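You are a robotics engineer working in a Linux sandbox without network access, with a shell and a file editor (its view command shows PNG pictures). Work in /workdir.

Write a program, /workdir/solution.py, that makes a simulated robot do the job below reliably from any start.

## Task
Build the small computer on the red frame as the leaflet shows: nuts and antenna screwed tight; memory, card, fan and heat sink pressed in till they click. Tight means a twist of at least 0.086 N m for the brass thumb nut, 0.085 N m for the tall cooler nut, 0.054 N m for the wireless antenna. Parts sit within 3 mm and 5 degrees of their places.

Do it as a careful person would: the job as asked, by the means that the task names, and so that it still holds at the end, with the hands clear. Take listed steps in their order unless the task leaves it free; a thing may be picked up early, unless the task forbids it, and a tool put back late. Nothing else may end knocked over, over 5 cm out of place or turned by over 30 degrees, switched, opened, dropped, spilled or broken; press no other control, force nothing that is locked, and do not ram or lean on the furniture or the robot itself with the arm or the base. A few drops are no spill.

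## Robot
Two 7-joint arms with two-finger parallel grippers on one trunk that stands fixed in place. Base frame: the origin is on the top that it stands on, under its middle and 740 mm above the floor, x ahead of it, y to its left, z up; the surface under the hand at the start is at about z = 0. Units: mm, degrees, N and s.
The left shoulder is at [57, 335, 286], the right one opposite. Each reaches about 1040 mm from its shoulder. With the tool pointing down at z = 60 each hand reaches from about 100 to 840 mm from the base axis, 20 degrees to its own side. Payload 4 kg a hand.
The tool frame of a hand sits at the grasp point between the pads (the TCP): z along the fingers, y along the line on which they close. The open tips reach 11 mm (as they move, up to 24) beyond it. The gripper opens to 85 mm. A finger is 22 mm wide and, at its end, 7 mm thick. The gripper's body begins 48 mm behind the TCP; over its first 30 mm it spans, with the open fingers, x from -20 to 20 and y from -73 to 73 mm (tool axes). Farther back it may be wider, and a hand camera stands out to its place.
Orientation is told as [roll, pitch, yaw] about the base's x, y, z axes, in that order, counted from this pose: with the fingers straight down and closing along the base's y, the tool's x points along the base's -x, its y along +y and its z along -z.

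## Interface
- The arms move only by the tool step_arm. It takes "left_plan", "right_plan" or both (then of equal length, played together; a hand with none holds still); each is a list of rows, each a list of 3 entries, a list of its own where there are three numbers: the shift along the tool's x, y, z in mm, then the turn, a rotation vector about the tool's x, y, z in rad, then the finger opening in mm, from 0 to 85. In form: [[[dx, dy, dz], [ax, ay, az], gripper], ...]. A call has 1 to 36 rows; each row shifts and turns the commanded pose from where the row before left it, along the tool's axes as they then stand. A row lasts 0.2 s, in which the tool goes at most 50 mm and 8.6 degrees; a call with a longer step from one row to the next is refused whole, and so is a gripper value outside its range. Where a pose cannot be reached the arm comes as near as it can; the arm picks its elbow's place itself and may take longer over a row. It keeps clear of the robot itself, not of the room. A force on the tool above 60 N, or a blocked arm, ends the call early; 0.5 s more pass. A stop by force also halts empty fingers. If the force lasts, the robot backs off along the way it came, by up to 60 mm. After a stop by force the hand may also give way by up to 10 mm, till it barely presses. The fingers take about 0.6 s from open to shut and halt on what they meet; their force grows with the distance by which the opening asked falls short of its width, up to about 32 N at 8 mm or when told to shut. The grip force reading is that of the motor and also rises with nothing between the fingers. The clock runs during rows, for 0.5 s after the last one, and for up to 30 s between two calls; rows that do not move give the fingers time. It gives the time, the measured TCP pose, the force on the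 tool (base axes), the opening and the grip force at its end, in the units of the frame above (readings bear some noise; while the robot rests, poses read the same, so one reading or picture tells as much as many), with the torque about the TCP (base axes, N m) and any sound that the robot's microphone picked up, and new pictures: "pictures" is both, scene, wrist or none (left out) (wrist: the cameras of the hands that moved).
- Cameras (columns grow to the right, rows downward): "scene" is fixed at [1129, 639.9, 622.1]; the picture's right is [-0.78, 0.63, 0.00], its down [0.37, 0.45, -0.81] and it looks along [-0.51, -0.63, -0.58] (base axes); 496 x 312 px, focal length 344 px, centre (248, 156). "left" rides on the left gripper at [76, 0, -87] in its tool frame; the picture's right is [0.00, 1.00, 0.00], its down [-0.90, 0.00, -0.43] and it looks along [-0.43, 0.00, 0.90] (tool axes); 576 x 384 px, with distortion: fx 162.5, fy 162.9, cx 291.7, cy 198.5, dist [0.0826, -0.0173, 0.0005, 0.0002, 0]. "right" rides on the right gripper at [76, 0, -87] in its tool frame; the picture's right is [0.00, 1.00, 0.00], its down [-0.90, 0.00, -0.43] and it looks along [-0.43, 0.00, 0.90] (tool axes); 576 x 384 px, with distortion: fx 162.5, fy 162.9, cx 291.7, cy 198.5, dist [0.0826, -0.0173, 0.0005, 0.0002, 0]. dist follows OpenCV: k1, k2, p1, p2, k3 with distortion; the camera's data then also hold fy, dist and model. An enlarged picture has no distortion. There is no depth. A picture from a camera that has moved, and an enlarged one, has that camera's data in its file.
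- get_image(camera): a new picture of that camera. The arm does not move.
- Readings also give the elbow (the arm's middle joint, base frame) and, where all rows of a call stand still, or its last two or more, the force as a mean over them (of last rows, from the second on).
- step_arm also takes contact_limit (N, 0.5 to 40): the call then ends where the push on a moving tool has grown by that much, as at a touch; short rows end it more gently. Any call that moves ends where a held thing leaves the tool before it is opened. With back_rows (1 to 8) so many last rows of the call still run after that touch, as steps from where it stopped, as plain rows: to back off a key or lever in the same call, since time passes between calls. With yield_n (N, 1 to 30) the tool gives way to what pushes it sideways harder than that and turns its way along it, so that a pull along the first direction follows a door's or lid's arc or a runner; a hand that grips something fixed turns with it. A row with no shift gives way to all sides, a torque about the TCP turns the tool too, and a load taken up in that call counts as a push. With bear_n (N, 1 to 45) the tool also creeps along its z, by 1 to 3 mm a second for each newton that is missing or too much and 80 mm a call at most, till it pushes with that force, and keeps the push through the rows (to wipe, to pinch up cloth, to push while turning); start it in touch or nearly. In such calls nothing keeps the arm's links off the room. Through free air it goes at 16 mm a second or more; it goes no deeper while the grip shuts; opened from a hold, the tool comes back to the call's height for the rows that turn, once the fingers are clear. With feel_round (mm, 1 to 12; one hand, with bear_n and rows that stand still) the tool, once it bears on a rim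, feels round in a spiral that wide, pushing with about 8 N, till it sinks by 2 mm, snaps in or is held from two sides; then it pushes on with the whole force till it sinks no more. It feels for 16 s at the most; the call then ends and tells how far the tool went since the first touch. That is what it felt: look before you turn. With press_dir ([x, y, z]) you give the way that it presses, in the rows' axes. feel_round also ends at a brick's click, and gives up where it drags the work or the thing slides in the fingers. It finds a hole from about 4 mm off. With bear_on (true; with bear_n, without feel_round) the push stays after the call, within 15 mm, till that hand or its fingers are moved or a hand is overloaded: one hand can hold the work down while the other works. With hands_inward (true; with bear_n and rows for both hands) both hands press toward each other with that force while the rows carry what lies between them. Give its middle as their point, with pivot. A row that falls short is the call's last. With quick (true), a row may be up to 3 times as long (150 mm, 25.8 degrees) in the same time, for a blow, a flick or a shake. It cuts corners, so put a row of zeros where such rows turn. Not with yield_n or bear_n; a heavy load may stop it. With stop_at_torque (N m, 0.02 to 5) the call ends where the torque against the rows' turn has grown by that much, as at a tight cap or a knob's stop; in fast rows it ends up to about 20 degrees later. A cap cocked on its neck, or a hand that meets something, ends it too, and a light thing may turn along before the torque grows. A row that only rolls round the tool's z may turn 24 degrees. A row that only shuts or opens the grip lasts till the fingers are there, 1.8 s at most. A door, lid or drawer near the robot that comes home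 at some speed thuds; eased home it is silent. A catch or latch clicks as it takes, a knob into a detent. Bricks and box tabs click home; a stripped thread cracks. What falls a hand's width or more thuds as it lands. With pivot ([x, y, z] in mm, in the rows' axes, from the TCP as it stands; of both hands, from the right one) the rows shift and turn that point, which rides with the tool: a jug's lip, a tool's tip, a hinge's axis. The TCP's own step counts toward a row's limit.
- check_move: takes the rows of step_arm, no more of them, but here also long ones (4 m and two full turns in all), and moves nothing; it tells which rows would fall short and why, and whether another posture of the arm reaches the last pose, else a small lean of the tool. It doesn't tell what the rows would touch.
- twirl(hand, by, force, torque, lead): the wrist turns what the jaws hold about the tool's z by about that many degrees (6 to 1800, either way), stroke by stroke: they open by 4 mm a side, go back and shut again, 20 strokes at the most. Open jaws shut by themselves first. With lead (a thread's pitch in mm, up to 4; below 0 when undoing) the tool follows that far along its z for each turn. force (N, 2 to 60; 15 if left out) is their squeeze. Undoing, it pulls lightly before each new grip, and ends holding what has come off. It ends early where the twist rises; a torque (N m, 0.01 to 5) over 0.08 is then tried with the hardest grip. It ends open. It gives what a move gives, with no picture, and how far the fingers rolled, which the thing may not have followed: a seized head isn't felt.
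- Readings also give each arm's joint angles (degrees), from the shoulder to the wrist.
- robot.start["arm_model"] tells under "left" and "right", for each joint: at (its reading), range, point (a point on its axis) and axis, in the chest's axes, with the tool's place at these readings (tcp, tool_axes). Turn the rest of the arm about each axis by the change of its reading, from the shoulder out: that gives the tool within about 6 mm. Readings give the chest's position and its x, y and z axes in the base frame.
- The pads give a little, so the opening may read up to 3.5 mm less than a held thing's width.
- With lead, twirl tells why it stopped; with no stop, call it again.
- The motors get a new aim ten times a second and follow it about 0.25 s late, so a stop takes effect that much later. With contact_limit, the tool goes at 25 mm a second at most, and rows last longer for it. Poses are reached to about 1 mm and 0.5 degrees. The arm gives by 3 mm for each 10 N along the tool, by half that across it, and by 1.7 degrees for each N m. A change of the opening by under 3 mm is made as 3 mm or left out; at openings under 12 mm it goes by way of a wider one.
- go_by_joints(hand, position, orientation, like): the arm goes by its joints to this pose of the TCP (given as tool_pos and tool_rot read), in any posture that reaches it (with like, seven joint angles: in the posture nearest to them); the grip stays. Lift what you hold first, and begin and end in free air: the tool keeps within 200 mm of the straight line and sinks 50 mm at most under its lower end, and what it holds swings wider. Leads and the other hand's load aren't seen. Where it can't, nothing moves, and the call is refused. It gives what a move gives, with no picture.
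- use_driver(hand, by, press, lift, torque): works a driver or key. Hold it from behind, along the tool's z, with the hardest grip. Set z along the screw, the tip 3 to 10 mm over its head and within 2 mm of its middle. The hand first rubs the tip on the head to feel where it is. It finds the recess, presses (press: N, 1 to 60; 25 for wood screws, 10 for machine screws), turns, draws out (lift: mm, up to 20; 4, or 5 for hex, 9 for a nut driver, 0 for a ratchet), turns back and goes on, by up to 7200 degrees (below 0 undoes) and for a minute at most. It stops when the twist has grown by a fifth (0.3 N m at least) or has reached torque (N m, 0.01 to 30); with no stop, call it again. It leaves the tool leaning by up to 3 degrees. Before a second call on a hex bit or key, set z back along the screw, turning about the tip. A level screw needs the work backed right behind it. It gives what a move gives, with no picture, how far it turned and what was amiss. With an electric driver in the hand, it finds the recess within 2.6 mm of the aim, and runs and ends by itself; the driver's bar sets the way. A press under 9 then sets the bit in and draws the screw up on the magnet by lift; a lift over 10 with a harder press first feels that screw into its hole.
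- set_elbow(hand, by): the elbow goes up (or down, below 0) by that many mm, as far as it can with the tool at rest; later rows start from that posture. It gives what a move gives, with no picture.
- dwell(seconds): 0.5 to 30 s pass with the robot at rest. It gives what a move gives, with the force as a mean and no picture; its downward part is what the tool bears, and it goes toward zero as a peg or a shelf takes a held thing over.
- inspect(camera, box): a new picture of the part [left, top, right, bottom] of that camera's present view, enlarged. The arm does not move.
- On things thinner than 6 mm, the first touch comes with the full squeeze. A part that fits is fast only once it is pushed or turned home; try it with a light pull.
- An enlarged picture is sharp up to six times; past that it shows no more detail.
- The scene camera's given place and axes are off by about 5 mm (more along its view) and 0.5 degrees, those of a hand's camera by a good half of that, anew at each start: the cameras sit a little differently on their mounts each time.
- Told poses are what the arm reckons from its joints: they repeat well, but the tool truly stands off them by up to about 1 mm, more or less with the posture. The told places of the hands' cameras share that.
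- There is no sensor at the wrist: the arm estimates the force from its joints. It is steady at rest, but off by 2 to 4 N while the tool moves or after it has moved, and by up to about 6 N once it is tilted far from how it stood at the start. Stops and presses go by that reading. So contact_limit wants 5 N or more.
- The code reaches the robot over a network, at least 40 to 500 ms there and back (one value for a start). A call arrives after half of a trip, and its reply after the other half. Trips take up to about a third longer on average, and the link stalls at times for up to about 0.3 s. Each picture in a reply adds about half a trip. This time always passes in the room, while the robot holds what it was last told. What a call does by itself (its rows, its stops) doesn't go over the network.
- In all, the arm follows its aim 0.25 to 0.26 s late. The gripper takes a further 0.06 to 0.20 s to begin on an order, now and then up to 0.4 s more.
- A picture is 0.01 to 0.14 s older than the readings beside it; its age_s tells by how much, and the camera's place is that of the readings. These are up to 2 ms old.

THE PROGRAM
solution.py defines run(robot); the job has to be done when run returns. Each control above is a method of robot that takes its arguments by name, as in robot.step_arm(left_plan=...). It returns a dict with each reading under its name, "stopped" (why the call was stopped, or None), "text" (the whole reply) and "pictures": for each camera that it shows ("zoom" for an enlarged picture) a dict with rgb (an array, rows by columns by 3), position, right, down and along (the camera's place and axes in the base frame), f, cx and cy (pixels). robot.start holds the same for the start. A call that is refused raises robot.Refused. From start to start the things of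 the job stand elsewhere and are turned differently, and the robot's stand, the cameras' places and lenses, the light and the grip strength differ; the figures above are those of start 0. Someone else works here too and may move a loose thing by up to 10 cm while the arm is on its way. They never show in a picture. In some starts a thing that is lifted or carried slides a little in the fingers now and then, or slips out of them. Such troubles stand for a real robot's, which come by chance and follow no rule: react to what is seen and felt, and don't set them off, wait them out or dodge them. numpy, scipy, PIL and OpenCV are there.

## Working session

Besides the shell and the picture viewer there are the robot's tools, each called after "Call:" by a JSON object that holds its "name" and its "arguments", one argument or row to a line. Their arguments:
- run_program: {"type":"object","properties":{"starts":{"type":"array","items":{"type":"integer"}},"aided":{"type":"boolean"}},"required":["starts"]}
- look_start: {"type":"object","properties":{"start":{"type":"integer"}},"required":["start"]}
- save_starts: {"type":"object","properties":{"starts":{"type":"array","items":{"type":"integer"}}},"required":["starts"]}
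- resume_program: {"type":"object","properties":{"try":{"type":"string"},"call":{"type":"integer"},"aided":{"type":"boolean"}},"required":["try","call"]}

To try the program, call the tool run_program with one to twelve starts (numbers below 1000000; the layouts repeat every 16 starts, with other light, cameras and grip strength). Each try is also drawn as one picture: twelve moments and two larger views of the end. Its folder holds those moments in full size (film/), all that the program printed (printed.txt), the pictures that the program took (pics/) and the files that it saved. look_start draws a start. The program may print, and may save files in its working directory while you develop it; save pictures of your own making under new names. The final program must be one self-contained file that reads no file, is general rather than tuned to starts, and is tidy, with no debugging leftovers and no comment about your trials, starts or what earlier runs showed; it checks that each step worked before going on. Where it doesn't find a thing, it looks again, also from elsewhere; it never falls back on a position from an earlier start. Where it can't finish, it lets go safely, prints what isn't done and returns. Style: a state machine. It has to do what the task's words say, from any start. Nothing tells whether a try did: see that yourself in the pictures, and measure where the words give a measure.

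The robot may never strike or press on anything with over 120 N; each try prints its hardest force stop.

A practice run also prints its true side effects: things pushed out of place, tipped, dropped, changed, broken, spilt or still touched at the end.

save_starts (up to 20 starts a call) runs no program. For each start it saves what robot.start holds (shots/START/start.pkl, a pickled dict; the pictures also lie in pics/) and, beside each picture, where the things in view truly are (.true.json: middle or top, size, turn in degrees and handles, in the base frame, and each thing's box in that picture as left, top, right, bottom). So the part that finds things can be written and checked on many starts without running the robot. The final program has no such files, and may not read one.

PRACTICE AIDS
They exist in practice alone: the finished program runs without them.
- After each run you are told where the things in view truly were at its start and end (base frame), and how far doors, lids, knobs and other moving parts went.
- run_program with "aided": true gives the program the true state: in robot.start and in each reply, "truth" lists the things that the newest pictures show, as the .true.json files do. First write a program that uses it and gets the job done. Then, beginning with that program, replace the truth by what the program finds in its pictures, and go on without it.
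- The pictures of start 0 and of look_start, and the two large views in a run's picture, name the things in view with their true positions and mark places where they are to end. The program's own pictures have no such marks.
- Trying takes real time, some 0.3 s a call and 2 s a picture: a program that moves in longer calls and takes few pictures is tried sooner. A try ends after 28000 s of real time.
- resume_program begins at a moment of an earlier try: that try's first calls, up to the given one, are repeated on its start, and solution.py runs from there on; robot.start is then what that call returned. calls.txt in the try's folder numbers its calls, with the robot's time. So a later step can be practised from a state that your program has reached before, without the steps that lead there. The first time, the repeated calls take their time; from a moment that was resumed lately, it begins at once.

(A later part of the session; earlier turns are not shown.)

Call:
{"name": "run_program", "arguments": {
  "starts": [96,98,106,97,101,108,99,102,103,104,100,105],
  "aided": true
}}

```text
start 96: the program ran to its end; ended at 1294 s after 693 calls; force stops 0; side effects: none; picture: runs/023_start96/film.png
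truly, at the start (base frame, mm): small power supply middle [750.0, 300.0, 26.0], turned 90.0 degrees; mini motherboard middle [725.0, -295.0, 46.0], turned 90.0 degrees; processor chip middle [780.0, 370.0, 19.0], turned 90.0 degrees; copper cooler block middle [565.0, -380.0, 19.0], turned 90.0 degrees; storage drive middle [540.0, 200.0, 56.0], turned 90.0 degrees; storage drive middle [540.0, 305.0, 56.0], turned 90.0 degrees; brass thumb nut middle [476.0, 220.0, 8.0], turned 112.0 degrees; brass thumb nut middle [694.0, 355.0, 14.0], turned 140.0 degrees; tall cooler nut middle [535.0, 45.0, 25.0], turned 90.0 degrees; tall cooler nut middle [535.0, 105.0, 25.0], turned 90.0 degrees; memory module middle [735.0, 180.0, 25.0], turned 90.0 degrees; memory module middle [735.0, 225.0, 25.0], turned 90.0 degrees; cooler fan middle [522.0, -300.0, 14.0], turned 119.0 degrees; chipset heat sink middle [533.0, -203.0, 15.0], turned 71.0 degrees; slim graphics card middle [535.0, -75.0, 38.0], turned 90.0 degrees; wireless antenna middle [595.0, 375.0, 35.0], turned 90.0 degrees
truly, at the end (base frame, mm): small power supply middle [750.0, 300.0, 26.0], turned 90.0 degrees; mini motherboard middle [686.0, -66.0, 44.0], turned 90.0 degrees; processor chip middle [660.0, -71.0, 32.0], turned 90.0 degrees; copper cooler block middle [565.0, -380.0, 19.0], turned 90.0 degrees; storage drive middle [540.0, 200.0, 56.0], turned 90.0 degrees; storage drive middle [540.0, 305.0, 56.0], turned 90.0 degrees; brass thumb nut middle [610.0, -140.0, 34.0], turned -170.0 degrees; brass thumb nut middle [712.0, 278.0, 54.0], turned 112.0 degrees; tall cooler nut middle [535.0, 45.0, 25.0], turned 90.0 degrees; tall cooler nut middle [535.0, 105.0, 25.0], turned 90.0 degrees;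 memory module middle [735.0, 181.0, 25.0], turned 90.0 degrees; memory module middle [735.0, 225.0, 25.0], turned 90.0 degrees; cooler fan middle [522.0, -300.0, 14.0], turned 119.0 degrees; chipset heat sink middle [585.0, -249.0, 17.0], turned -180.0 degrees; slim graphics card middle [535.0, -75.0, 38.0], turned 90.0 degrees; wireless antenna middle [595.0, 375.0, 35.0], turned 90.0 degrees
motherboard, line_up: TEST
brass thumb nut, line_up: TEST
brass thumb nut, locate: it is gone from where it was
brass thumb nut, line_up: it slipped out of the fingers
brass thumb nut, line_up: TEST
brass thumb nut, locate: it is gone from where it was
brass thumb nut, choose: it is nowhere to be seen
brass thumb nut, choose: it is nowhere to be seen
brass thumb nut, choose: it is nowhere to be seen
brass thumb nut, choose: it is nowhere to be seen
SKIPPED brass thumb nut
heat sink, line_up: TEST
heat sink, line_up: it slipped out of the fingers
heat sink, pick: there is no way to take hold of it
heat sink, shove: it cannot be pushed into the open
heat sink, pick: there is no way to take hold of it
heat sink, pick: it is not where it was
heat sink, put_down: it slipped out of the fingers
SKIPPED heat sink
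processor, line_up: TEST
processor, locate: it is gone from where it was
processor, pick: there is no way to take hold of it
processor, shove: it cannot be pushed into the open
processor, pick: there is no way to take hold of it
processor, shove: it cannot be pushed into the open
The computer is built.
t 1294 real 2023 cpu 217 rss 281 pics 330

start 98: the program ran to its end; ended at 877 s after 343 calls; force stops 0; side effects: none; picture: runs/023_start98/film.png
truly, at the start (base frame, mm): small power supply middle [700.0, 250.0, 26.0], turned 90.0 degrees; mini motherboard middle [675.0, -345.0, 46.0], turned 90.0 degrees; processor chip middle [730.0, 320.0, 19.0], turned 90.0 degrees; copper cooler block middle [515.0, -430.0, 19.0], turned 90.0 degrees; storage drive middle [490.0, 150.0, 56.0], turned 90.0 degrees; storage drive middle [490.0, 255.0, 56.0], turned 90.0 degrees; brass thumb nut middle [442.0, 258.0, 7.0], turned -94.0 degrees; brass thumb nut middle [516.0, 289.0, 14.0], turned 91.0 degrees; tall cooler nut middle [485.0, -5.0, 25.0], turned 90.0 degrees; tall cooler nut middle [485.0, 55.0, 25.0], turned 90.0 degrees; memory module middle [685.0, 130.0, 25.0], turned 90.0 degrees; memory module middle [685.0, 175.0, 25.0], turned 90.0 degrees; cooler fan middle [449.0, -343.0, 12.0], turned -89.0 degrees; chipset heat sink middle [509.0, -118.0, 15.0], turned 172.0 degrees; slim graphics card middle [469.0, -210.0, 14.0], turned 3.0 degrees; wireless antenna middle [545.0, 325.0, 35.0], turned 90.0 degrees
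truly, at the end (base frame, mm): small power supply middle [700.0, 250.0, 26.0], turned 90.0 degrees; mini motherboard middle [636.0, -115.0, 44.0], turned 90.0 degrees; processor chip middle [611.0, -120.0, 32.0], turned 90.0 degrees; copper cooler block middle [515.0, -430.0, 19.0], turned 90.0 degrees; storage drive middle [490.0, 150.0, 56.0], turned 90.0 degrees; storage drive middle [490.0, 255.0, 56.0], turned 90.0 degrees; brass thumb nut middle [560.0, -190.0, 34.0], turned 98.0 degrees; brass thumb nut middle [710.0, -40.0, 34.0], turned -108.0 degrees; tall cooler nut middle [485.0, -5.0, 25.0], turned 90.0 degrees; tall cooler nut middle [485.0, 55.0, 25.0], turned 90.0 degrees; memory module middle [685.0, 130.0, 25.0], turned 90.0 degrees; memory module middle [685.0, 175.0, 25.0], turned 90.0 degrees; cooler fan middle [448.0, -344.0, 12.0], turned -90.0 degrees; chipset heat sink middle [672.0, -155.0, 35.0], turned -90.0 degrees; slim graphics card middle [469.0, -210.0, 14.0], turned 3.0 degrees; wireless antenna middle [545.0, 325.0, 35.0], turned 90.0 degrees
brass thumb nut, put_down: TEST
brass thumb nut, line_up: TEST
heat sink, line_up: TEST
processor, line_up: TEST
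processor, locate: it is gone from where it was
The computer is built.
t 877 real 1509 cpu 117 rss 216 pics 117

start 106: the program ran to its end; ended at 842 s after 319 calls; force stops 0; side effects: none; picture: runs/023_start106/film.png
truly, at the start (base frame, mm): small power supply middle [684.0, 229.0, 26.0], turned -79.0 degrees; mini motherboard middle [625.0, -345.0, 46.0], turned 90.0 degrees; processor chip middle [680.0, 320.0, 19.0], turned 90.0 degrees; copper cooler block middle [465.0, -430.0, 19.0], turned 90.0 degrees; storage drive middle [440.0, 150.0, 56.0], turned 90.0 degrees; storage drive middle [440.0, 255.0, 56.0], turned 90.0 degrees; brass thumb nut middle [372.0, 135.0, 8.0], turned -124.0 degrees; brass thumb nut middle [724.0, 63.0, 14.0], turned 130.0 degrees; tall cooler nut middle [435.0, -5.0, 25.0], turned 90.0 degrees; tall cooler nut middle [435.0, 55.0, 25.0], turned 90.0 degrees; memory module middle [635.0, 130.0, 25.0], turned 90.0 degrees; memory module middle [635.0, 175.0, 25.0], turned 90.0 degrees; cooler fan middle [435.0, -275.0, 14.0], turned -77.0 degrees; chipset heat sink middle [366.0, -339.0, 9.0], turned 17.0 degrees; slim graphics card middle [435.0, -125.0, 38.0], turned 90.0 degrees; wireless antenna middle [495.0, 325.0, 35.0], turned 90.0 degrees
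truly, at the end (base frame, mm): small power supply middle [684.0, 229.0, 26.0], turned -79.0 degrees; mini motherboard middle [585.0, -115.0, 44.0], turned 90.0 degrees; processor chip middle [560.0, -120.0, 32.0], turned 90.0 degrees; copper cooler block middle [465.0, -430.0, 19.0], turned 90.0 degrees; storage drive middle [440.0, 150.0, 56.0], turned 90.0 degrees; storage drive middle [440.0, 255.0, 56.0], turned 90.0 degrees; brass thumb nut middle [660.0, -40.0, 34.0], turned 116.0 degrees; brass thumb nut middle [510.0, -190.0, 34.0], turned 37.0 degrees; tall cooler nut middle [435.0, -5.0, 25.0], turned 90.0 degrees; tall cooler nut middle [435.0, 55.0, 25.0], turned 90.0 degrees; memory module middle [635.0, 130.0, 25.0], turned 90.0 degrees; memory module middle [635.0, 175.0, 25.0], turned 90.0 degrees; cooler fan middle [435.0, -275.0, 14.0], turned -77.0 degrees; chipset heat sink middle [621.0, -155.0, 35.0], turned 90.0 degrees; slim graphics card middle [435.0, -125.0, 38.0], turned 90.0 degrees; wireless antenna middle [495.0, 325.0, 35.0], turned 90.0 degrees
brass thumb nut, line_up: TEST
brass thumb nut, line_up: TEST
heat sink, line_up: TEST
heat sink, pick: it is not where it was
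processor, line_up: TEST
The computer is built.
t 842 real 1401 cpu 117 rss 216 pics 110

start 97: the program ran to its end; ended at 1473 s after 880 calls; force stops 0; side effects: none; picture: runs/023_start97/film.png
truly, at the start (base frame, mm): small power supply middle [629.0, 435.0, 26.0], turned -105.0 degrees; mini motherboard middle [675.0, -245.0, 46.0], turned 90.0 degrees; processor chip middle [730.0, 420.0, 19.0], turned 90.0 degrees; copper cooler block middle [515.0, -330.0, 19.0], turned 90.0 degrees; storage drive middle [490.0, 250.0, 56.0], turned 90.0 degrees; storage drive middle [490.0, 355.0, 56.0], turned 90.0 degrees; brass thumb nut middle [468.0, 423.0, 14.0], turned 142.0 degrees; brass thumb nut middle [404.0, 321.0, 8.0], turned 119.0 degrees; tall cooler nut middle [485.0, 95.0, 25.0], turned 90.0 degrees; tall cooler nut middle [485.0, 155.0, 25.0], turned 90.0 degrees; memory module middle [685.0, 230.0, 25.0], turned 90.0 degrees; memory module middle [685.0, 275.0, 25.0], turned 90.0 degrees; cooler fan middle [549.0, -207.0, 14.0], turned -70.0 degrees; chipset heat sink middle [426.0, 5.0, 9.0], turned -90.0 degrees; slim graphics card middle [485.0, -25.0, 38.0], turned 90.0 degrees; wireless antenna middle [545.0, 425.0, 35.0], turned 90.0 degrees
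truly, at the end (base frame, mm): small power supply middle [629.0, 435.0, 26.0], turned -105.0 degrees; mini motherboard middle [636.0, -15.0, 44.0], turned 90.0 degrees; processor chip middle [610.0, -19.0, 32.0], turned 90.0 degrees; copper cooler block middle [612.0, -19.0, 48.0], turned 90.0 degrees; storage drive middle [490.0, 250.0, 56.0], turned 90.0 degrees; storage drive middle [490.0, 355.0, 56.0], turned 90.0 degrees; brass thumb nut middle [468.0, 423.0, 14.0], turned 142.0 degrees; brass thumb nut middle [404.0, 321.0, 8.0], turned 119.0 degrees; tall cooler nut middle [497.0, -282.0, 13.0], turned 31.0 degrees; tall cooler nut middle [651.0, -20.0, 56.0], turned -29.0 degrees; memory module middle [685.0, 230.0, 25.0], turned 90.0 degrees; memory module middle [685.0, 275.0, 25.0], turned 90.0 degrees; cooler fan middle [612.0, -19.0, 65.0], turned 0.0 degrees; chipset heat sink middle [426.0, 5.0, 9.0], turned -90.0 degrees; slim graphics card middle [485.0, -25.0, 38.0], turned 90.0 degrees; wireless antenna middle [545.0, 425.0, 35.0], turned 90.0 degrees
cooler, pick: it is not where it was
cooler, locate: it is gone from where it was
cooler, pick: there is no way to take hold of it
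cooler, line_up: TEST
cooler, locate: it is gone from where it was
tall cooler nut, line_up: TEST
tall cooler nut, locate: it is gone from where it was
tall cooler nut, locate: it is gone from where it was
tall cooler nut, choose: it is nowhere to be seen
tall cooler nut, choose: it is nowhere to be seen
tall cooler nut, choose: it is nowhere to be seen
tall cooler nut, locate: it is gone from where it was
tall cooler nut, choose: it is nowhere to be seen
tall cooler nut, locate: it is gone from where it was
tall cooler nut, locate: it is gone from where it was
SKIPPED tall cooler nut
fan, line_up: TEST
The computer is built.
t 1473 real 2237 cpu 238 rss 264 pics 444

start 101: the program ran to its end; ended at 2282 s after 1076 calls; force stops 0; side effects: none; picture: runs/023_start101/film.png
truly, at the start (base frame, mm): small power supply middle [750.0, 300.0, 26.0], turned 90.0 degrees; mini motherboard middle [725.0, -295.0, 46.0], turned 90.0 degrees; processor chip middle [780.0, 370.0, 19.0], turned 90.0 degrees; copper cooler block middle [565.0, -380.0, 19.0], turned 90.0 degrees; storage drive middle [540.0, 200.0, 56.0], turned 90.0 degrees; storage drive middle [540.0, 305.0, 56.0], turned 90.0 degrees; brass thumb nut middle [677.0, 303.0, 14.0], turned -85.0 degrees; brass thumb nut middle [839.0, 300.0, 7.0], turned 91.0 degrees; tall cooler nut middle [535.0, 45.0, 25.0], turned 90.0 degrees; tall cooler nut middle [535.0, 105.0, 25.0], turned 90.0 degrees; memory module middle [735.0, 180.0, 25.0], turned 90.0 degrees; memory module middle [735.0, 225.0, 25.0], turned 90.0 degrees; cooler fan middle [501.0, -232.0, 13.0], turned 156.0 degrees; chipset heat sink middle [576.0, -297.0, 15.0], turned -61.0 degrees; slim graphics card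 middle [497.0, -118.0, 36.0], turned 63.0 degrees; wireless antenna middle [595.0, 375.0, 35.0], turned 90.0 degrees
truly, at the end (base frame, mm): small power supply middle [750.0, 300.0, 26.0], turned 90.0 degrees; mini motherboard middle [685.0, -65.0, 44.0], turned 90.0 degrees; processor chip middle [659.0, -70.0, 32.0], turned 90.0 degrees; copper cooler block middle [661.0, -70.0, 48.0], turned 91.0 degrees; storage drive middle [540.0, 200.0, 56.0], turned 90.0 degrees; storage drive middle [540.0, 305.0, 56.0], turned 90.0 degrees; brass thumb nut middle [677.0, 303.0, 14.0], turned -85.0 degrees; brass thumb nut middle [839.0, 300.0, 7.0], turned 91.0 degrees; tall cooler nut middle [633.0, -403.0, 13.0], turned 177.0 degrees; tall cooler nut middle [700.0, -70.0, 56.0], turned -116.0 degrees; memory module middle [735.0, 180.0, 25.0], turned 90.0 degrees; memory module middle [735.0, 225.0, 25.0], turned 90.0 degrees; cooler fan middle [661.0, -70.0, 65.0], turned -180.0 degrees; chipset heat sink middle [576.0, -297.0, 15.0], turned -61.0 degrees; slim graphics card middle [497.0, -118.0, 36.0], turned 63.0 degrees; wireless antenna middle [595.0, 375.0, 35.0], turned 90.0 degrees
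cooler, line_up: TEST
cooler, locate: it is gone from where it was
tall cooler nut, line_up: TEST
tall cooler nut, locate: it is gone from where it was
tall cooler nut, pick: it is not where it was
tall cooler nut, locate: it is gone from where it was
tall cooler nut, locate: it is gone from where it was
tall cooler nut, choose: it is nowhere to be seen
tall cooler nut, choose: it is nowhere to be seen
tall cooler nut, choose: it is nowhere to be seen
tall cooler nut, choose: it is nowhere to be seen
tall cooler nut, choose: it is nowhere to be seen
tall cooler nut, locate: it is gone from where it was
tall cooler nut, locate: it is gone from where it was
SKIPPED tall cooler nut
fan, line_up: TEST
fan, locate: it is gone from where it was
The computer is built.
t 2282 real 3057 cpu 279 rss 259 pics 558

start 108: the program ran to its end; ended at 1192 s after 660 calls; force stops 0; side effects: none; picture: runs/023_start108/film.png
truly, at the start (base frame, mm): small power supply middle [600.0, 350.0, 26.0], turned 90.0 degrees; mini motherboard middle [575.0, -245.0, 46.0], turned 90.0 degrees; processor chip middle [630.0, 420.0, 19.0], turned 90.0 degrees; copper cooler block middle [415.0, -330.0, 19.0], turned 90.0 degrees; storage drive middle [390.0, 250.0, 56.0], turned 90.0 degrees; storage drive middle [390.0, 355.0, 56.0], turned 90.0 degrees; brass thumb nut middle [448.0, 479.0, 8.0], turned -174.0 degrees; brass thumb nut middle [375.0, 426.0, 14.0], turned 112.0 degrees; tall cooler nut middle [385.0, 95.0, 25.0], turned 90.0 degrees; tall cooler nut middle [385.0, 155.0, 25.0], turned 90.0 degrees; memory module middle [585.0, 230.0, 25.0], turned 90.0 degrees; memory module middle [585.0, 275.0, 25.0], turned 90.0 degrees; cooler fan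 middle [448.0, -258.0, 14.0], turned -108.0 degrees; chipset heat sink middle [303.0, -271.0, 9.0], turned -83.0 degrees; slim graphics card middle [342.0, -114.0, 13.0], turned -81.0 degrees; wireless antenna middle [445.0, 425.0, 35.0], turned 90.0 degrees
truly, at the end (base frame, mm): small power supply middle [600.0, 350.0, 26.0], turned 90.0 degrees; mini motherboard middle [534.0, -16.0, 44.0], turned 90.0 degrees; processor chip middle [509.0, -20.0, 32.0], turned 90.0 degrees; copper cooler block middle [510.0, -20.0, 48.0], turned 90.0 degrees; storage drive middle [390.0, 250.0, 56.0], turned 90.0 degrees; storage drive middle [390.0, 355.0, 56.0], turned 90.0 degrees; brass thumb nut middle [448.0, 479.0, 8.0], turned -174.0 degrees; brass thumb nut middle [375.0, 426.0, 14.0], turned 112.0 degrees; tall cooler nut middle [549.0, -21.0, 56.0], turned 49.0 degrees; tall cooler nut middle [459.0, -48.0, 33.0], turned -155.0 degrees; memory module middle [585.0, 230.0, 25.0], turned 90.0 degrees; memory module middle [585.0, 275.0, 25.0], turned 90.0 degrees; cooler fan middle [511.0, -20.0, 65.0], turned -90.0 degrees; chipset heat sink middle [303.0, -271.0, 9.0], turned -83.0 degrees; slim graphics card middle [341.0, -114.0, 13.0], turned -81.0 degrees; wireless antenna middle [445.0, 425.0, 35.0], turned 90.0 degrees
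cooler, line_up: TEST
tall cooler nut, line_up: TEST
tall cooler nut, line_up: TEST
tall cooler nut, locate: it is gone from where it was
tall cooler nut, choose: it is nowhere to be seen
tall cooler nut, choose: it is nowhere to be seen
tall cooler nut, choose: it is nowhere to be seen
tall cooler nut, choose: it is nowhere to be seen
tall cooler nut, choose: it is nowhere to be seen
SKIPPED tall cooler nut
fan, line_up: TEST
The computer is built.
t 1192 real 1853 cpu 182 rss 256 pics 331

start 99: the program ran to its end; ended at 1810 s after 918 calls; force stops 0; side effects: none; picture: runs/023_start99/film.png
truly, at the start (base frame, mm): small power supply middle [677.0, 392.0, 26.0], turned 19.0 degrees; mini motherboard middle [725.0, -295.0, 46.0], turned 90.0 degrees; processor chip middle [780.0, 370.0, 19.0], turned 90.0 degrees; copper cooler block middle [565.0, -380.0, 19.0], turned 90.0 degrees; storage drive middle [540.0, 200.0, 56.0], turned 90.0 degrees; storage drive middle [540.0, 305.0, 56.0], turned 90.0 degrees; brass thumb nut middle [816.0, 266.0, 14.0], turned -167.0 degrees; brass thumb nut middle [545.0, 403.0, 14.0], turned -20.0 degrees; tall cooler nut middle [535.0, 45.0, 25.0], turned 90.0 degrees; tall cooler nut middle [535.0, 105.0, 25.0], turned 90.0 degrees; memory module middle [735.0, 180.0, 25.0], turned 90.0 degrees; memory module middle [735.0, 225.0, 25.0], turned 90.0 degrees; cooler fan middle [602.0, -300.0, 14.0], turned -88.0 degrees; chipset heat sink middle [500.0, -315.0, 13.0], turned -5.0 degrees; slim graphics card middle [479.0, -219.0, 8.0], turned -89.0 degrees; wireless antenna middle [595.0, 375.0, 35.0], turned 90.0 degrees
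truly, at the end (base frame, mm): small power supply middle [677.0, 392.0, 26.0], turned 19.0 degrees; mini motherboard middle [672.0, -73.0, 46.0], turned 84.0 degrees; processor chip middle [780.0, 370.0, 19.0], turned 90.0 degrees; copper cooler block middle [565.0, -380.0, 19.0], turned 90.0 degrees; storage drive middle [540.0, 200.0, 56.0], turned 90.0 degrees; storage drive middle [540.0, 305.0, 56.0], turned 90.0 degrees; brass thumb nut middle [816.0, 266.0, 14.0], turned -167.0 degrees; brass thumb nut middle [547.0, 420.0, 7.0], turned -9.0 degrees; tall cooler nut middle [535.0, 45.0, 25.0], turned 90.0 degrees; tall cooler nut middle [535.0, 105.0, 25.0], turned 90.0 degrees; memory module middle [678.0, 26.0, 18.0], turned 104.0 degrees; memory module middle [679.0, 23.0, 32.0], turned -118.0 degrees; cooler fan middle [602.0, -300.0, 14.0], turned -89.0 degrees; chipset heat sink middle [499.0, -315.0, 13.0], turned 0.0 degrees; slim graphics card middle [791.0, -70.0, 21.0], turned 89.0 degrees; wireless antenna middle [714.0, -142.0, 28.0], turned 54.0 degrees
memory module, line_up: TEST
memory module, pick: the fingers did not shut on it
memory module, verify: the frame is not where it was
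memory module, verify: it is not to be seen in its place
memory module, locate: it is gone from where it was
memory module, line_up: the frame is not where it was
memory module, verify: it sits 6.0 mm aside, 0.2 mm high and 6 degrees off
SKIPPED memory module
memory module, locate: it is gone from where it was
memory module, locate: it is gone from where it was
memory module, locate: it is gone from where it was
memory module, locate: it is gone from where it was
memory module, locate: it is gone from where it was
memory module, locate: it is gone from where it was
memory module, locate: it is gone from where it was
SKIPPED memory module
antenna, line_up: TEST
antenna, locate: it is gone from where it was
antenna, line_up: the frame is not where it was
antenna, screw: the fingers met something
antenna, locate: it is gone from where it was
antenna, choose: it is nowhere to be seen
antenna, choose: it is nowhere to be seen
SKIPPED antenna
graphics card, pass_on: TEST
graphics card, line_up: the frame is not where it was
graphics card, carry: it cannot be put anywhere as it is held
graphics card, line_up: the frame is not where it was
graphics card, verify: it is not to be seen in its place
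graphics card, locate: it is gone from where it was
graphics card, pick: there is no way to take hold of it
Not done: graphics card.
t 1810 real 2783 cpu 259 rss 254 pics 407

start 102: the program ran to its end; ended at 682 s after 282 calls; force stops 0; side effects: none; picture: runs/023_start102/film.png
truly, at the start (base frame, mm): small power supply middle [700.0, 250.0, 26.0], turned 90.0 degrees; mini motherboard middle [675.0, -345.0, 46.0], turned 90.0 degrees; processor chip middle [730.0, 320.0, 19.0], turned 90.0 degrees; copper cooler block middle [515.0, -430.0, 19.0], turned 90.0 degrees; storage drive middle [490.0, 150.0, 56.0], turned 90.0 degrees; storage drive middle [490.0, 255.0, 56.0], turned 90.0 degrees; brass thumb nut middle [442.0, 239.0, 7.0], turned 80.0 degrees; brass thumb nut middle [566.0, 371.0, 7.0], turned 177.0 degrees; tall cooler nut middle [485.0, -5.0, 25.0], turned 90.0 degrees; tall cooler nut middle [485.0, 55.0, 25.0], turned 90.0 degrees; memory module middle [685.0, 130.0, 25.0], turned 90.0 degrees; memory module middle [685.0, 175.0, 25.0], turned 90.0 degrees; cooler fan middle [400.0, -378.0, 8.0], turned -78.0 degrees; chipset heat sink middle [419.0, -160.0, 9.0], turned -177.0 degrees; slim graphics card middle [462.0, -260.0, 14.0], turned 83.0 degrees; wireless antenna middle [545.0, 325.0, 35.0], turned 90.0 degrees
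truly, at the end (base frame, mm): small power supply middle [700.0, 250.0, 26.0], turned 90.0 degrees; mini motherboard middle [635.0, -115.0, 44.0], turned 90.0 degrees; processor chip middle [730.0, 320.0, 19.0], turned 90.0 degrees; copper cooler block middle [515.0, -430.0, 19.0], turned 90.0 degrees; storage drive middle [490.0, 150.0, 56.0], turned 90.0 degrees; storage drive middle [490.0, 255.0, 56.0], turned 90.0 degrees; brass thumb nut middle [442.0, 239.0, 7.0], turned 80.0 degrees; brass thumb nut middle [566.0, 371.0, 7.0], turned 177.0 degrees; tall cooler nut middle [496.0, 17.0, 13.0], turned 140.0 degrees; tall cooler nut middle [485.0, 55.0, 25.0], turned 90.0 degrees; memory module middle [623.0, -69.0, 46.0], turned 89.0 degrees; memory module middle [616.0, -8.0, 30.0], turned -108.0 degrees; cooler fan middle [400.0, -378.0, 8.0], turned -78.0 degrees; chipset heat sink middle [419.0, -160.0, 9.0], turned -177.0 degrees; slim graphics card middle [702.0, -125.0, 58.0], turned 90.0 degrees; wireless antenna middle [605.0, -189.0, 85.0], turned -40.0 degrees
memory module, line_up: TEST
memory module, line_up: TEST
memory module, pick: there is no way to take hold of it
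memory module, shove: it cannot be pushed into the open
memory module, pick: there is no way to take hold of it
memory module, shove: it cannot be pushed into the open
memory module, pick: there is no way to take hold of it
memory module, shove: it cannot be pushed into the open
SKIPPED memory module
antenna, line_up: TEST
graphics card, pick: it slipped out of the fingers
graphics card, pass_on: TEST
The computer is built.
t 682 real 1155 cpu 106 rss 219 pics 108

start 103: the program ran to its end; ended at 699 s after 323 calls; force stops 0; side effects: none; picture: runs/023_start103/film.png
truly, at the start (base frame, mm): small power supply middle [650.0, 300.0, 26.0], turned 90.0 degrees; mini motherboard middle [625.0, -295.0, 46.0], turned 90.0 degrees; processor chip middle [680.0, 370.0, 19.0], turned 90.0 degrees; copper cooler block middle [465.0, -380.0, 19.0], turned 90.0 degrees; storage drive middle [440.0, 200.0, 56.0], turned 90.0 degrees; storage drive middle [440.0, 305.0, 56.0], turned 90.0 degrees; brass thumb nut middle [370.0, 385.0, 8.0], turned -85.0 degrees; brass thumb nut middle [587.0, 358.0, 14.0], turned -48.0 degrees; tall cooler nut middle [435.0, 45.0, 25.0], turned 90.0 degrees; tall cooler nut middle [435.0, 105.0, 25.0], turned 90.0 degrees; memory module middle [635.0, 180.0, 25.0], turned 90.0 degrees; memory module middle [635.0, 225.0, 25.0], turned 90.0 degrees; cooler fan middle [365.0, -261.0, 8.0], turned -100.0 degrees; chipset heat sink middle [503.0, -281.0, 15.0], turned 66.0 degrees; slim graphics card middle [435.0, -75.0, 38.0], turned 90.0 degrees; wireless antenna middle [495.0, 375.0, 35.0], turned 90.0 degrees
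truly, at the end (base frame, mm): small power supply middle [650.0, 300.0, 26.0], turned 90.0 degrees; mini motherboard middle [586.0, -65.0, 44.0], turned 90.0 degrees; processor chip middle [680.0, 370.0, 19.0], turned 90.0 degrees; copper cooler block middle [465.0, -380.0, 19.0], turned 90.0 degrees; storage drive middle [440.0, 200.0, 56.0], turned 90.0 degrees; storage drive middle [440.0, 305.0, 56.0], turned 90.0 degrees; brass thumb nut middle [370.0, 385.0, 8.0], turned -85.0 degrees; brass thumb nut middle [587.0, 358.0, 14.0], turned -48.0 degrees; tall cooler nut middle [435.0, 45.0, 25.0], turned 90.0 degrees; tall cooler nut middle [435.0, 105.0, 25.0], turned 90.0 degrees; memory module middle [573.0, -19.0, 46.0], turned 89.0 degrees; memory module middle [573.0, 5.0, 45.0], turned 90.0 degrees; cooler fan middle [365.0, -261.0, 8.0], turned -100.0 degrees; chipset heat sink middle [503.0, -281.0, 15.0], turned 66.0 degrees; slim graphics card middle [652.0, -76.0, 58.0], turned 90.0 degrees; wireless antenna middle [555.0, -139.0, 85.0], turned -132.0 degrees
memory module, line_up: TEST
memory module, line_up: TEST
antenna, line_up: TEST
graphics card, line_up: TEST
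graphics card, locate: it is gone from where it was
The computer is built.
t 699 real 1199 cpu 117 rss 213 pics 123

start 104: the program ran to its end; ended at 1247 s after 750 calls; force stops 0; side effects: none; picture: runs/023_start104/film.png
truly, at the start (base frame, mm): small power supply middle [676.0, 329.0, 26.0], turned 157.0 degrees; mini motherboard middle [725.0, -295.0, 46.0], turned 90.0 degrees; processor chip middle [780.0, 370.0, 19.0], turned 90.0 degrees; copper cooler block middle [565.0, -380.0, 19.0], turned 90.0 degrees; storage drive middle [540.0, 200.0, 56.0], turned 90.0 degrees; storage drive middle [540.0, 305.0, 56.0], turned 90.0 degrees; brass thumb nut middle [630.0, 425.0, 7.0], turned 179.0 degrees; brass thumb nut middle [513.0, 316.0, 14.0], turned -72.0 degrees; tall cooler nut middle [535.0, 45.0, 25.0], turned 90.0 degrees; tall cooler nut middle [535.0, 105.0, 25.0], turned 90.0 degrees; memory module middle [735.0, 180.0, 25.0], turned 90.0 degrees; memory module middle [735.0, 225.0, 25.0], turned 90.0 degrees; cooler fan middle [541.0, -261.0, 14.0], turned -13.0 degrees; chipset heat sink middle [469.0, -242.0, 9.0], turned -45.0 degrees; slim graphics card middle [535.0, -75.0, 38.0], turned 90.0 degrees; wireless antenna middle [595.0, 375.0, 35.0], turned 90.0 degrees
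truly, at the end (base frame, mm): small power supply middle [676.0, 329.0, 26.0], turned 157.0 degrees; mini motherboard middle [685.0, -65.0, 44.0], turned 90.0 degrees; processor chip middle [780.0, 370.0, 19.0], turned 90.0 degrees; copper cooler block middle [565.0, -380.0, 19.0], turned 90.0 degrees; storage drive middle [540.0, 200.0, 56.0], turned 90.0 degrees; storage drive middle [540.0, 305.0, 56.0], turned 90.0 degrees; brass thumb nut middle [630.0, 425.0, 7.0], turned 179.0 degrees; brass thumb nut middle [513.0, 316.0, 14.0], turned -72.0 degrees; tall cooler nut middle [535.0, 45.0, 25.0], turned 90.0 degrees; tall cooler nut middle [535.0, 105.0, 25.0], turned 90.0 degrees; memory module middle [699.0, 103.0, 33.0], turned -180.0 degrees; memory module middle [673.0, -19.0, 45.0], turned 90.0 degrees; cooler fan middle [541.0, -261.0, 14.0], turned -13.0 degrees; chipset heat sink middle [469.0, -242.0, 9.0], turned -45.0 degrees; slim graphics card middle [752.0, -75.0, 58.0], turned 90.0 degrees; wireless antenna middle [655.0, -139.0, 85.0], turned -50.0 degrees
memory module, line_up: TEST
memory module, locate: it is gone from where it was
memory module, choose: it is nowhere to be seen
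memory module, choose: it is nowhere to be seen
memory module, choose: it is nowhere to be seen
memory module, choose: it is nowhere to be seen
memory module, choose: it is nowhere to be seen
memory module, choose: it is nowhere to be seen
memory module, choose: it is nowhere to be seen
SKIPPED memory module
antenna, line_up: TEST
graphics card, line_up: TEST
graphics card, locate: it is gone from where it was
The computer is built.
t 1247 real 1999 cpu 210 rss 261 pics 408

start 100: the program ran to its end; ended at 1005 s after 452 calls; force stops 0; side effects: none; picture: runs/023_start100/film.png
truly, at the start (base frame, mm): small power supply middle [650.0, 300.0, 26.0], turned 90.0 degrees; mini motherboard middle [625.0, -295.0, 46.0], turned 90.0 degrees; processor chip middle [680.0, 370.0, 19.0], turned 90.0 degrees; copper cooler block middle [465.0, -380.0, 19.0], turned 90.0 degrees; storage drive middle [440.0, 200.0, 56.0], turned 90.0 degrees; storage drive middle [440.0, 305.0, 56.0], turned 90.0 degrees; brass thumb nut middle [574.0, 320.0, 14.0], turned 83.0 degrees; brass thumb nut middle [715.0, 129.0, 14.0], turned 87.0 degrees; tall cooler nut middle [435.0, 45.0, 25.0], turned 90.0 degrees; tall cooler nut middle [435.0, 105.0, 25.0], turned 90.0 degrees; memory module middle [635.0, 180.0, 25.0], turned 90.0 degrees; memory module middle [635.0, 225.0, 25.0], turned 90.0 degrees; cooler fan middle [419.0, -279.0, 14.0], turned 58.0 degrees; chipset heat sink middle [578.0, -188.0, 15.0], turned 142.0 degrees; slim graphics card middle [357.0, -145.0, 8.0], turned -83.0 degrees; wireless antenna middle [495.0, 375.0, 35.0], turned 90.0 degrees
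truly, at the end (base frame, mm): small power supply middle [543.0, 83.0, 34.0], turned 89.0 degrees; mini motherboard middle [585.0, -64.0, 44.0], turned 90.0 degrees; processor chip middle [680.0, 370.0, 19.0], turned 90.0 degrees; copper cooler block middle [465.0, -380.0, 19.0], turned 90.0 degrees; storage drive middle [667.0, 84.0, 64.0], turned 90.0 degrees; storage drive middle [280.0, 243.0, 37.0], turned 83.0 degrees; brass thumb nut middle [574.0, 320.0, 14.0], turned 83.0 degrees; brass thumb nut middle [715.0, 129.0, 14.0], turned 87.0 degrees; tall cooler nut middle [435.0, 45.0, 25.0], turned 90.0 degrees; tall cooler nut middle [435.0, 105.0, 25.0], turned 90.0 degrees; memory module middle [635.0, 180.0, 25.0], turned 90.0 degrees; memory module middle [635.0, 225.0, 25.0], turned 90.0 degrees; cooler fan middle [419.0, -279.0, 14.0], turned 58.0 degrees; chipset heat sink middle [578.0, -188.0, 15.0], turned 142.0 degrees; slim graphics card middle [696.0, -74.0, 23.0], turned -90.0 degrees; wireless antenna middle [495.0, 375.0, 35.0], turned 90.0 degrees
motherboard, line_up: TEST
motherboard, locate: it is gone from where it was
graphics card, pick: it is not where it was
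graphics card, pass_on: TEST
graphics card, seat: it does not go in
graphics card, seat: it does not go in
graphics card, seat: it does not go in
graphics card, seat: it does not go in
graphics card, verify: it is not to be seen in its place
SKIPPED graphics card
drive, line_up: TEST
drive, line_up: TEST
drive, seat: it does not go in
drive, seat: it does not go in
drive, seat: it does not go in
drive, seat: it does not go in
drive, locate: it is gone from where it was
drive, locate: it is gone from where it was
SKIPPED drive
power supply, line_up: TEST
The computer is built.
t 1005 real 1777 cpu 143 rss 213 pics 163

start 105: the program ran to its end; ended at 613 s after 260 calls; force stops 0; side effects: none; picture: runs/023_start105/film.png
truly, at the start (base frame, mm): small power supply middle [700.0, 250.0, 26.0], turned 90.0 degrees; mini motherboard middle [675.0, -345.0, 46.0], turned 90.0 degrees; processor chip middle [730.0, 320.0, 19.0], turned 90.0 degrees; copper cooler block middle [515.0, -430.0, 19.0], turned 90.0 degrees; storage drive middle [490.0, 150.0, 56.0], turned 90.0 degrees; storage drive middle [490.0, 255.0, 56.0], turned 90.0 degrees; brass thumb nut middle [671.0, 326.0, 14.0], turned -175.0 degrees; brass thumb nut middle [600.0, 373.0, 8.0], turned 27.0 degrees; tall cooler nut middle [485.0, -5.0, 25.0], turned 90.0 degrees; tall cooler nut middle [485.0, 55.0, 25.0], turned 90.0 degrees; memory module middle [685.0, 130.0, 25.0], turned 90.0 degrees; memory module middle [685.0, 175.0, 25.0], turned 90.0 degrees; cooler fan middle [407.0, -321.0, 8.0], turned 117.0 degrees; chipset heat sink middle [498.0, -225.0, 15.0], turned 155.0 degrees; slim graphics card middle [485.0, -125.0, 38.0], turned 90.0 degrees; wireless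 antenna middle [545.0, 325.0, 35.0], turned 90.0 degrees
truly, at the end (base frame, mm): small power supply middle [594.0, 33.0, 34.0], turned 90.0 degrees; mini motherboard middle [636.0, -115.0, 44.0], turned 90.0 degrees; processor chip middle [730.0, 320.0, 19.0], turned 90.0 degrees; copper cooler block middle [515.0, -430.0, 19.0], turned 90.0 degrees; storage drive middle [717.0, 33.0, 64.0], turned 90.0 degrees; storage drive middle [677.0, 33.0, 64.0], turned 90.0 degrees; brass thumb nut middle [671.0, 326.0, 14.0], turned -176.0 degrees; brass thumb nut middle [600.0, 373.0, 8.0], turned 27.0 degrees; tall cooler nut middle [485.0, -5.0, 25.0], turned 90.0 degrees; tall cooler nut middle [485.0, 55.0, 25.0], turned 90.0 degrees; memory module middle [685.0, 130.0, 25.0], turned 90.0 degrees; memory module middle [685.0, 175.0, 25.0], turned 90.0 degrees; cooler fan middle [407.0, -321.0, 8.0], turned 117.0 degrees; chipset heat sink middle [498.0, -225.0, 15.0], turned 155.0 degrees; slim graphics card middle [703.0, -125.0, 58.0], turned 90.0 degrees; wireless antenna middle [545.0, 325.0, 35.0], turned 90.0 degrees
graphics card, line_up: TEST
drive, line_up: TEST
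drive, line_up: TEST
drive, seat: it does not go in
power supply, line_up: TEST
The computer is built.
t 613 real 1184 cpu 87 rss 209 pics 100
```

```bash
cd /workdir; for s in 97 101 108; do echo "--- $s"; awk '/TESTDROP tall/{p=1} /== choose fan/{p=0} p' runs/023_start$s/log.txt | grep -E "TESTDROP|MATCH|CAND|CONFIRM|set_back|== mount" | sed -E 's/real [0-9]*//; s/tall cooler nut//; s/foot [-+0-9.]* yaw [-+0-9.]*//' | cut -c1-${W:-250} | head -24; done
```

```text
--- 97
  TESTDROP  [584.7  25.7 119.7]
== set_back  t418  TEST
  MATCH  False pic 95 -0.02 [584.7  25.7  51. ] err [ 12.7 -74.3]  tilt 0/110
  CAND  [('0.42', [461.0, 52.0, 7.0], 'err [-23.5 -43.2] '), ('0.64', [575.0, 102.0, 23.0], 'err [2.5 1.5] foot'), ('0.70', [674.0, 54.0, 33.0], 'err [102.2 -46.4] '), ('0.63', [571.0, 89.0, 32.0], 'err [ -1.2 -10.7] '), ('0.69', [560.0, 35.0, 33.0],
  MATCH  False pic 99 -0.12 [461.5  51.8   7.2] err [ -23.5 -103.2]  tilt 92/0
  MATCH  True pic 101 0.35 [572.5  99.6  27.5] err [ 0.5 -0.4]  tilt 109/110
  MATCH  False pic 103 0.05 [674.2  53.6  32.6] err [102.2 -46.4]  tilt 77/110
  MATCH  True pic 105 0.24 [572.1  99.7  27.1] err [ 0.1 -0.3]  tilt 108/110
  MATCH  False pic 107 0.00 [559.8  35.2  32.6] err [-12.2 -64.8]  tilt 75/110
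  MATCH  False pic 109 -0.16 [569.4 114.8  16.3] err [-2.6 14.8]  tilt 90/110
  MATCH  False pic 111 -0.01 [572.   55.5  28.8] err [ -0.  -44.5]  tilt 91/110
  MATCH  False pic 113 0.15 [571.5  74.3  33.6] err [ -0.5 -25.7]  tilt 3/110
== set_back  t490  it is gone from where it was
  MATCH  True pic 115 0.38 [572.7  99.7  28. ] err [ 0.7 -0.3]  tilt 109/110
  CONFIRM True pic 117 moved [-0.1 -0.7 -0.1 -0.   0.4  0. ] err [ 0.6 -1. ]  tilt 109/110
  MATCH  False pic 120 0.21 [ 500.1 -282.3   14.6] err [3.1 0.7]  tilt 90/85
  CAND  [('0.68', [502.0, -293.0, 22.0], 'err [  5.5 -10.3] '), ('0.66', [499.0, -283.0, 12.0], 'err [ 2.  -0.2] fo'), ('0.60', [505.0, -303.0, 9.0], 'err [  8.1 -20.1] '), ('0.54', [405.0, -402.0, 21.0], 'err [ -92.  -119.2'), ('0.52', [436.0, -394.
  MATCH  False pic 124 0.22 [ 502.5 -293.3   21.5] err [  5.5 -10.3]  tilt 166/85
  MATCH  False pic 126 0.21 [ 499.  -283.2   11.9] err [ 2.  -0.2]  tilt 92/85
  MATCH  False pic 128 0.16 [ 505.1 -303.1    8.8] err [  8.1 -20.1]  tilt 87/85
  MATCH  False pic 130 0.05 [ 405.  -402.2   20.7] err [ -92.  -119.2]  tilt 2/85
  MATCH  False pic 132 0.10 [ 436.  -394.3   26.3] err [ -61.  -111.3]  tilt 12/85
  MATCH  False pic 134 -0.05 [ 394.  -194.5   10.3] err [-103.    88.5]  tilt 106/85
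== set_back  t586  it is gone from where it was
--- 101
  TESTDROP  [617.5 -12.2 118.6]
== set_back  t622  TEST
  MATCH  False pic 136 -0.01 [617.5 -12.2  44.3] err [ 4.5 41.8]  tilt 2/180
  CAND  [('0.64', [515.0, -34.0, 9.0], 'err [-20.4 -78.7] '), ('0.52', [614.0, 109.0, 20.0], 'err [78.6  4.4] fo'), ('0.75', [612.0, -52.0, 43.0], 'err [-0.9  1.7] fo'), ('0.59', [516.0, -14.0, 11.0], 'err [-19.1 -59.1] '), ('0.71', [608.0, -15.0, 32
  MATCH  False pic 140 -0.01 [514.6 -33.7   9.2] err [-98.4  20.3]  tilt 90/180
  MATCH  False pic 142 -0.33 [613.6 109.4  20.2] err [78.6  4.4]  tilt 97/0
  MATCH  True pic 144 0.46 [613.1 -53.1  45.3] err [0.1 0.9]  tilt 180/180
== set_back  t690  it is gone from where it was
  MATCH  True pic 146 0.33 [613.1 -53.2  44. ] err [0.1 0.8]  tilt 180/180
  CONFIRM False pic 148 moved [0. 0. 0. 0. 0. 0.] err [0.1 0.8]  tilt 180/180
== set_back  t706  it is not where it was
  MATCH  True pic 149 0.39 [613.1 -52.9  44.6] err [0.1 1.1]  tilt 180/180
  CONFIRM False pic 151 moved [0. 0. 0. 0. 0. 0.] err [0.1 1.1]  tilt 180/180
  MATCH  False pic 154 0.21 [ 633.  -402.8   13.7] err [-1.   0.2]  tilt 90/85
  CAND  [('0.71', [632.0, -401.0, 14.0], 'err [-1.9  2.1] fo'), ('0.63', [723.0, -276.0, 40.0], 'err [ 90.2 127.6] '), ('0.69', [633.0, -415.0, 19.0], 'err [ -0.1 -10.5] '), ('0.62', [698.0, -272.0, 35.0], 'err [ 64.7 132.4] '), ('0.65', [639.0, -395
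  MATCH  False pic 158 0.19 [ 632.1 -400.9   14. ] err [-1.9  2.1]  tilt 64/85
  MATCH  False pic 160 -0.02 [ 723.2 -276.4   39.9] err [ 89.2 126.6]  tilt 117/85
  MATCH  True pic 162 0.22 [ 630.2 -409.2    4.6] err [-3.8 -6.2]  tilt 17/85
  MATCH  False pic 164 -0.11 [ 697.7 -271.6   35. ] err [ 63.7 131.4]  tilt 112/85
  MATCH  False pic 166 0.17 [ 639.  -394.5   24.6] err [5.  8.5]  tilt 24/85
  MATCH  False pic 168 -0.04 [ 742.1 -274.5   36.3] err [108.1 128.5]  tilt 118/85
  MATCH  False pic 170 0.10 [ 524.6 -467.9    9. ] err [-109.4  -64.9]  tilt 100/85
  MATCH  False pic 172 0.13 [ 675.7 -275.8   38.2] err [ 41.7 127.2]  tilt 117/85
== set_back  t841  it is gone from where it was
--- 108
  TESTDROP  [385.7  94.9 121.3]
== set_back  t304  TEST
  MATCH  True pic 70 0.65 [384.6  94.2  23.7] err [-0.4  0.2]  tilt 0/0
  CONFIRM True pic 72 moved [ 0.1  0.   0.1 -0.   0.  -8. ] err [-0.2  0.2]  tilt 0/0
  MATCH  True pic 76 0.40 [550.  -19.6  60.6] err [ 1.  -0.6]  tilt 0/0
== mount  t491 
  MATCH  True pic 79 0.73 [385.  155.1  24.2] err [-0.   0.1]  tilt 0/0
  MATCH drive True pic 81 0.60 [390.2 250.1  55.7] err [0.2 0.1]  tilt 0/0
  CONFIRM True pic 83 moved [ 0.2 -0.1  0.1  0.   0.2  7.5] err [0.3 0. ]  tilt 0/0
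  TESTDROP  [469.1 -19.8  98.3]
== set_back  t526  TEST
  MATCH  False pic 86 0.01 [469.1 -19.8  68.5] err [ 0.1 25.2]  tilt 0/110
  CAND  [('0.61', [370.0, -101.0, 13.0], 'err [-99.1 -56. ] '), ('0.52', [442.0, 108.0, 21.0], 'err [56.8 13.2] fo'), ('0.68', [472.0, 31.0, 32.0], 'err [ 3.4 76.4] fo'), ('0.60', [365.0, 14.0, 11.0], 'err [-19.6 -80.2] '), ('0.41', [569.0, -103.0, 3
  MATCH  False pic 90 -0.07 [ 369.9 -101.    13.2] err [-99.1 -56. ]  tilt 85/110
  MATCH  False pic 92 -0.38 [441.8 108.2  20.8] err [-27.2 153.2]  tilt 90/110
  MATCH  False pic 94 0.04 [472.4  31.4  31.7] err [ 3.4 76.4]  tilt 89/110
  MATCH  False pic 96 -0.06 [365.4  13.8  10.7] err [-103.6   58.8]  tilt 83/110
  MATCH  False pic 98 -0.12 [ 568.7 -102.5   30.5] err [ 18.7 -82.5]  tilt 17/0
  MATCH  False pic 100 -0.01 [472.7  55.7  35.4] err [  3.7 100.7]  tilt 76/110
  MATCH  False pic 102 0.00 [367.1 -26.3   9.6] err [-101.9   18.7]  tilt 92/110
  MATCH  False pic 104 -0.26 [ 499.1 -101.    31.5] err [ 30.1 -56. ]  tilt 11/110
== set_back  t635  it is gone from where it was
  CAND  [('0.69', [260.0, 143.0, 13.0], 'err [-124.8  -12.4'), ('0.57', [591.0, -94.0, 29.0], 'err [ 40.7 -74. ] '), ('0.64', [553.0, 52.0, 32.0], 'err [ 2.6 71.9] fo'), ('0.69', [259.0, 183.0, 14.0], 'err [-125.8   27.4'), ('0.56', [512.0, 107.0, 29
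  MATCH  False pic 136 0.02 [260.2 142.6  13.1] err [-208.8  187.6]  tilt 105/110
```

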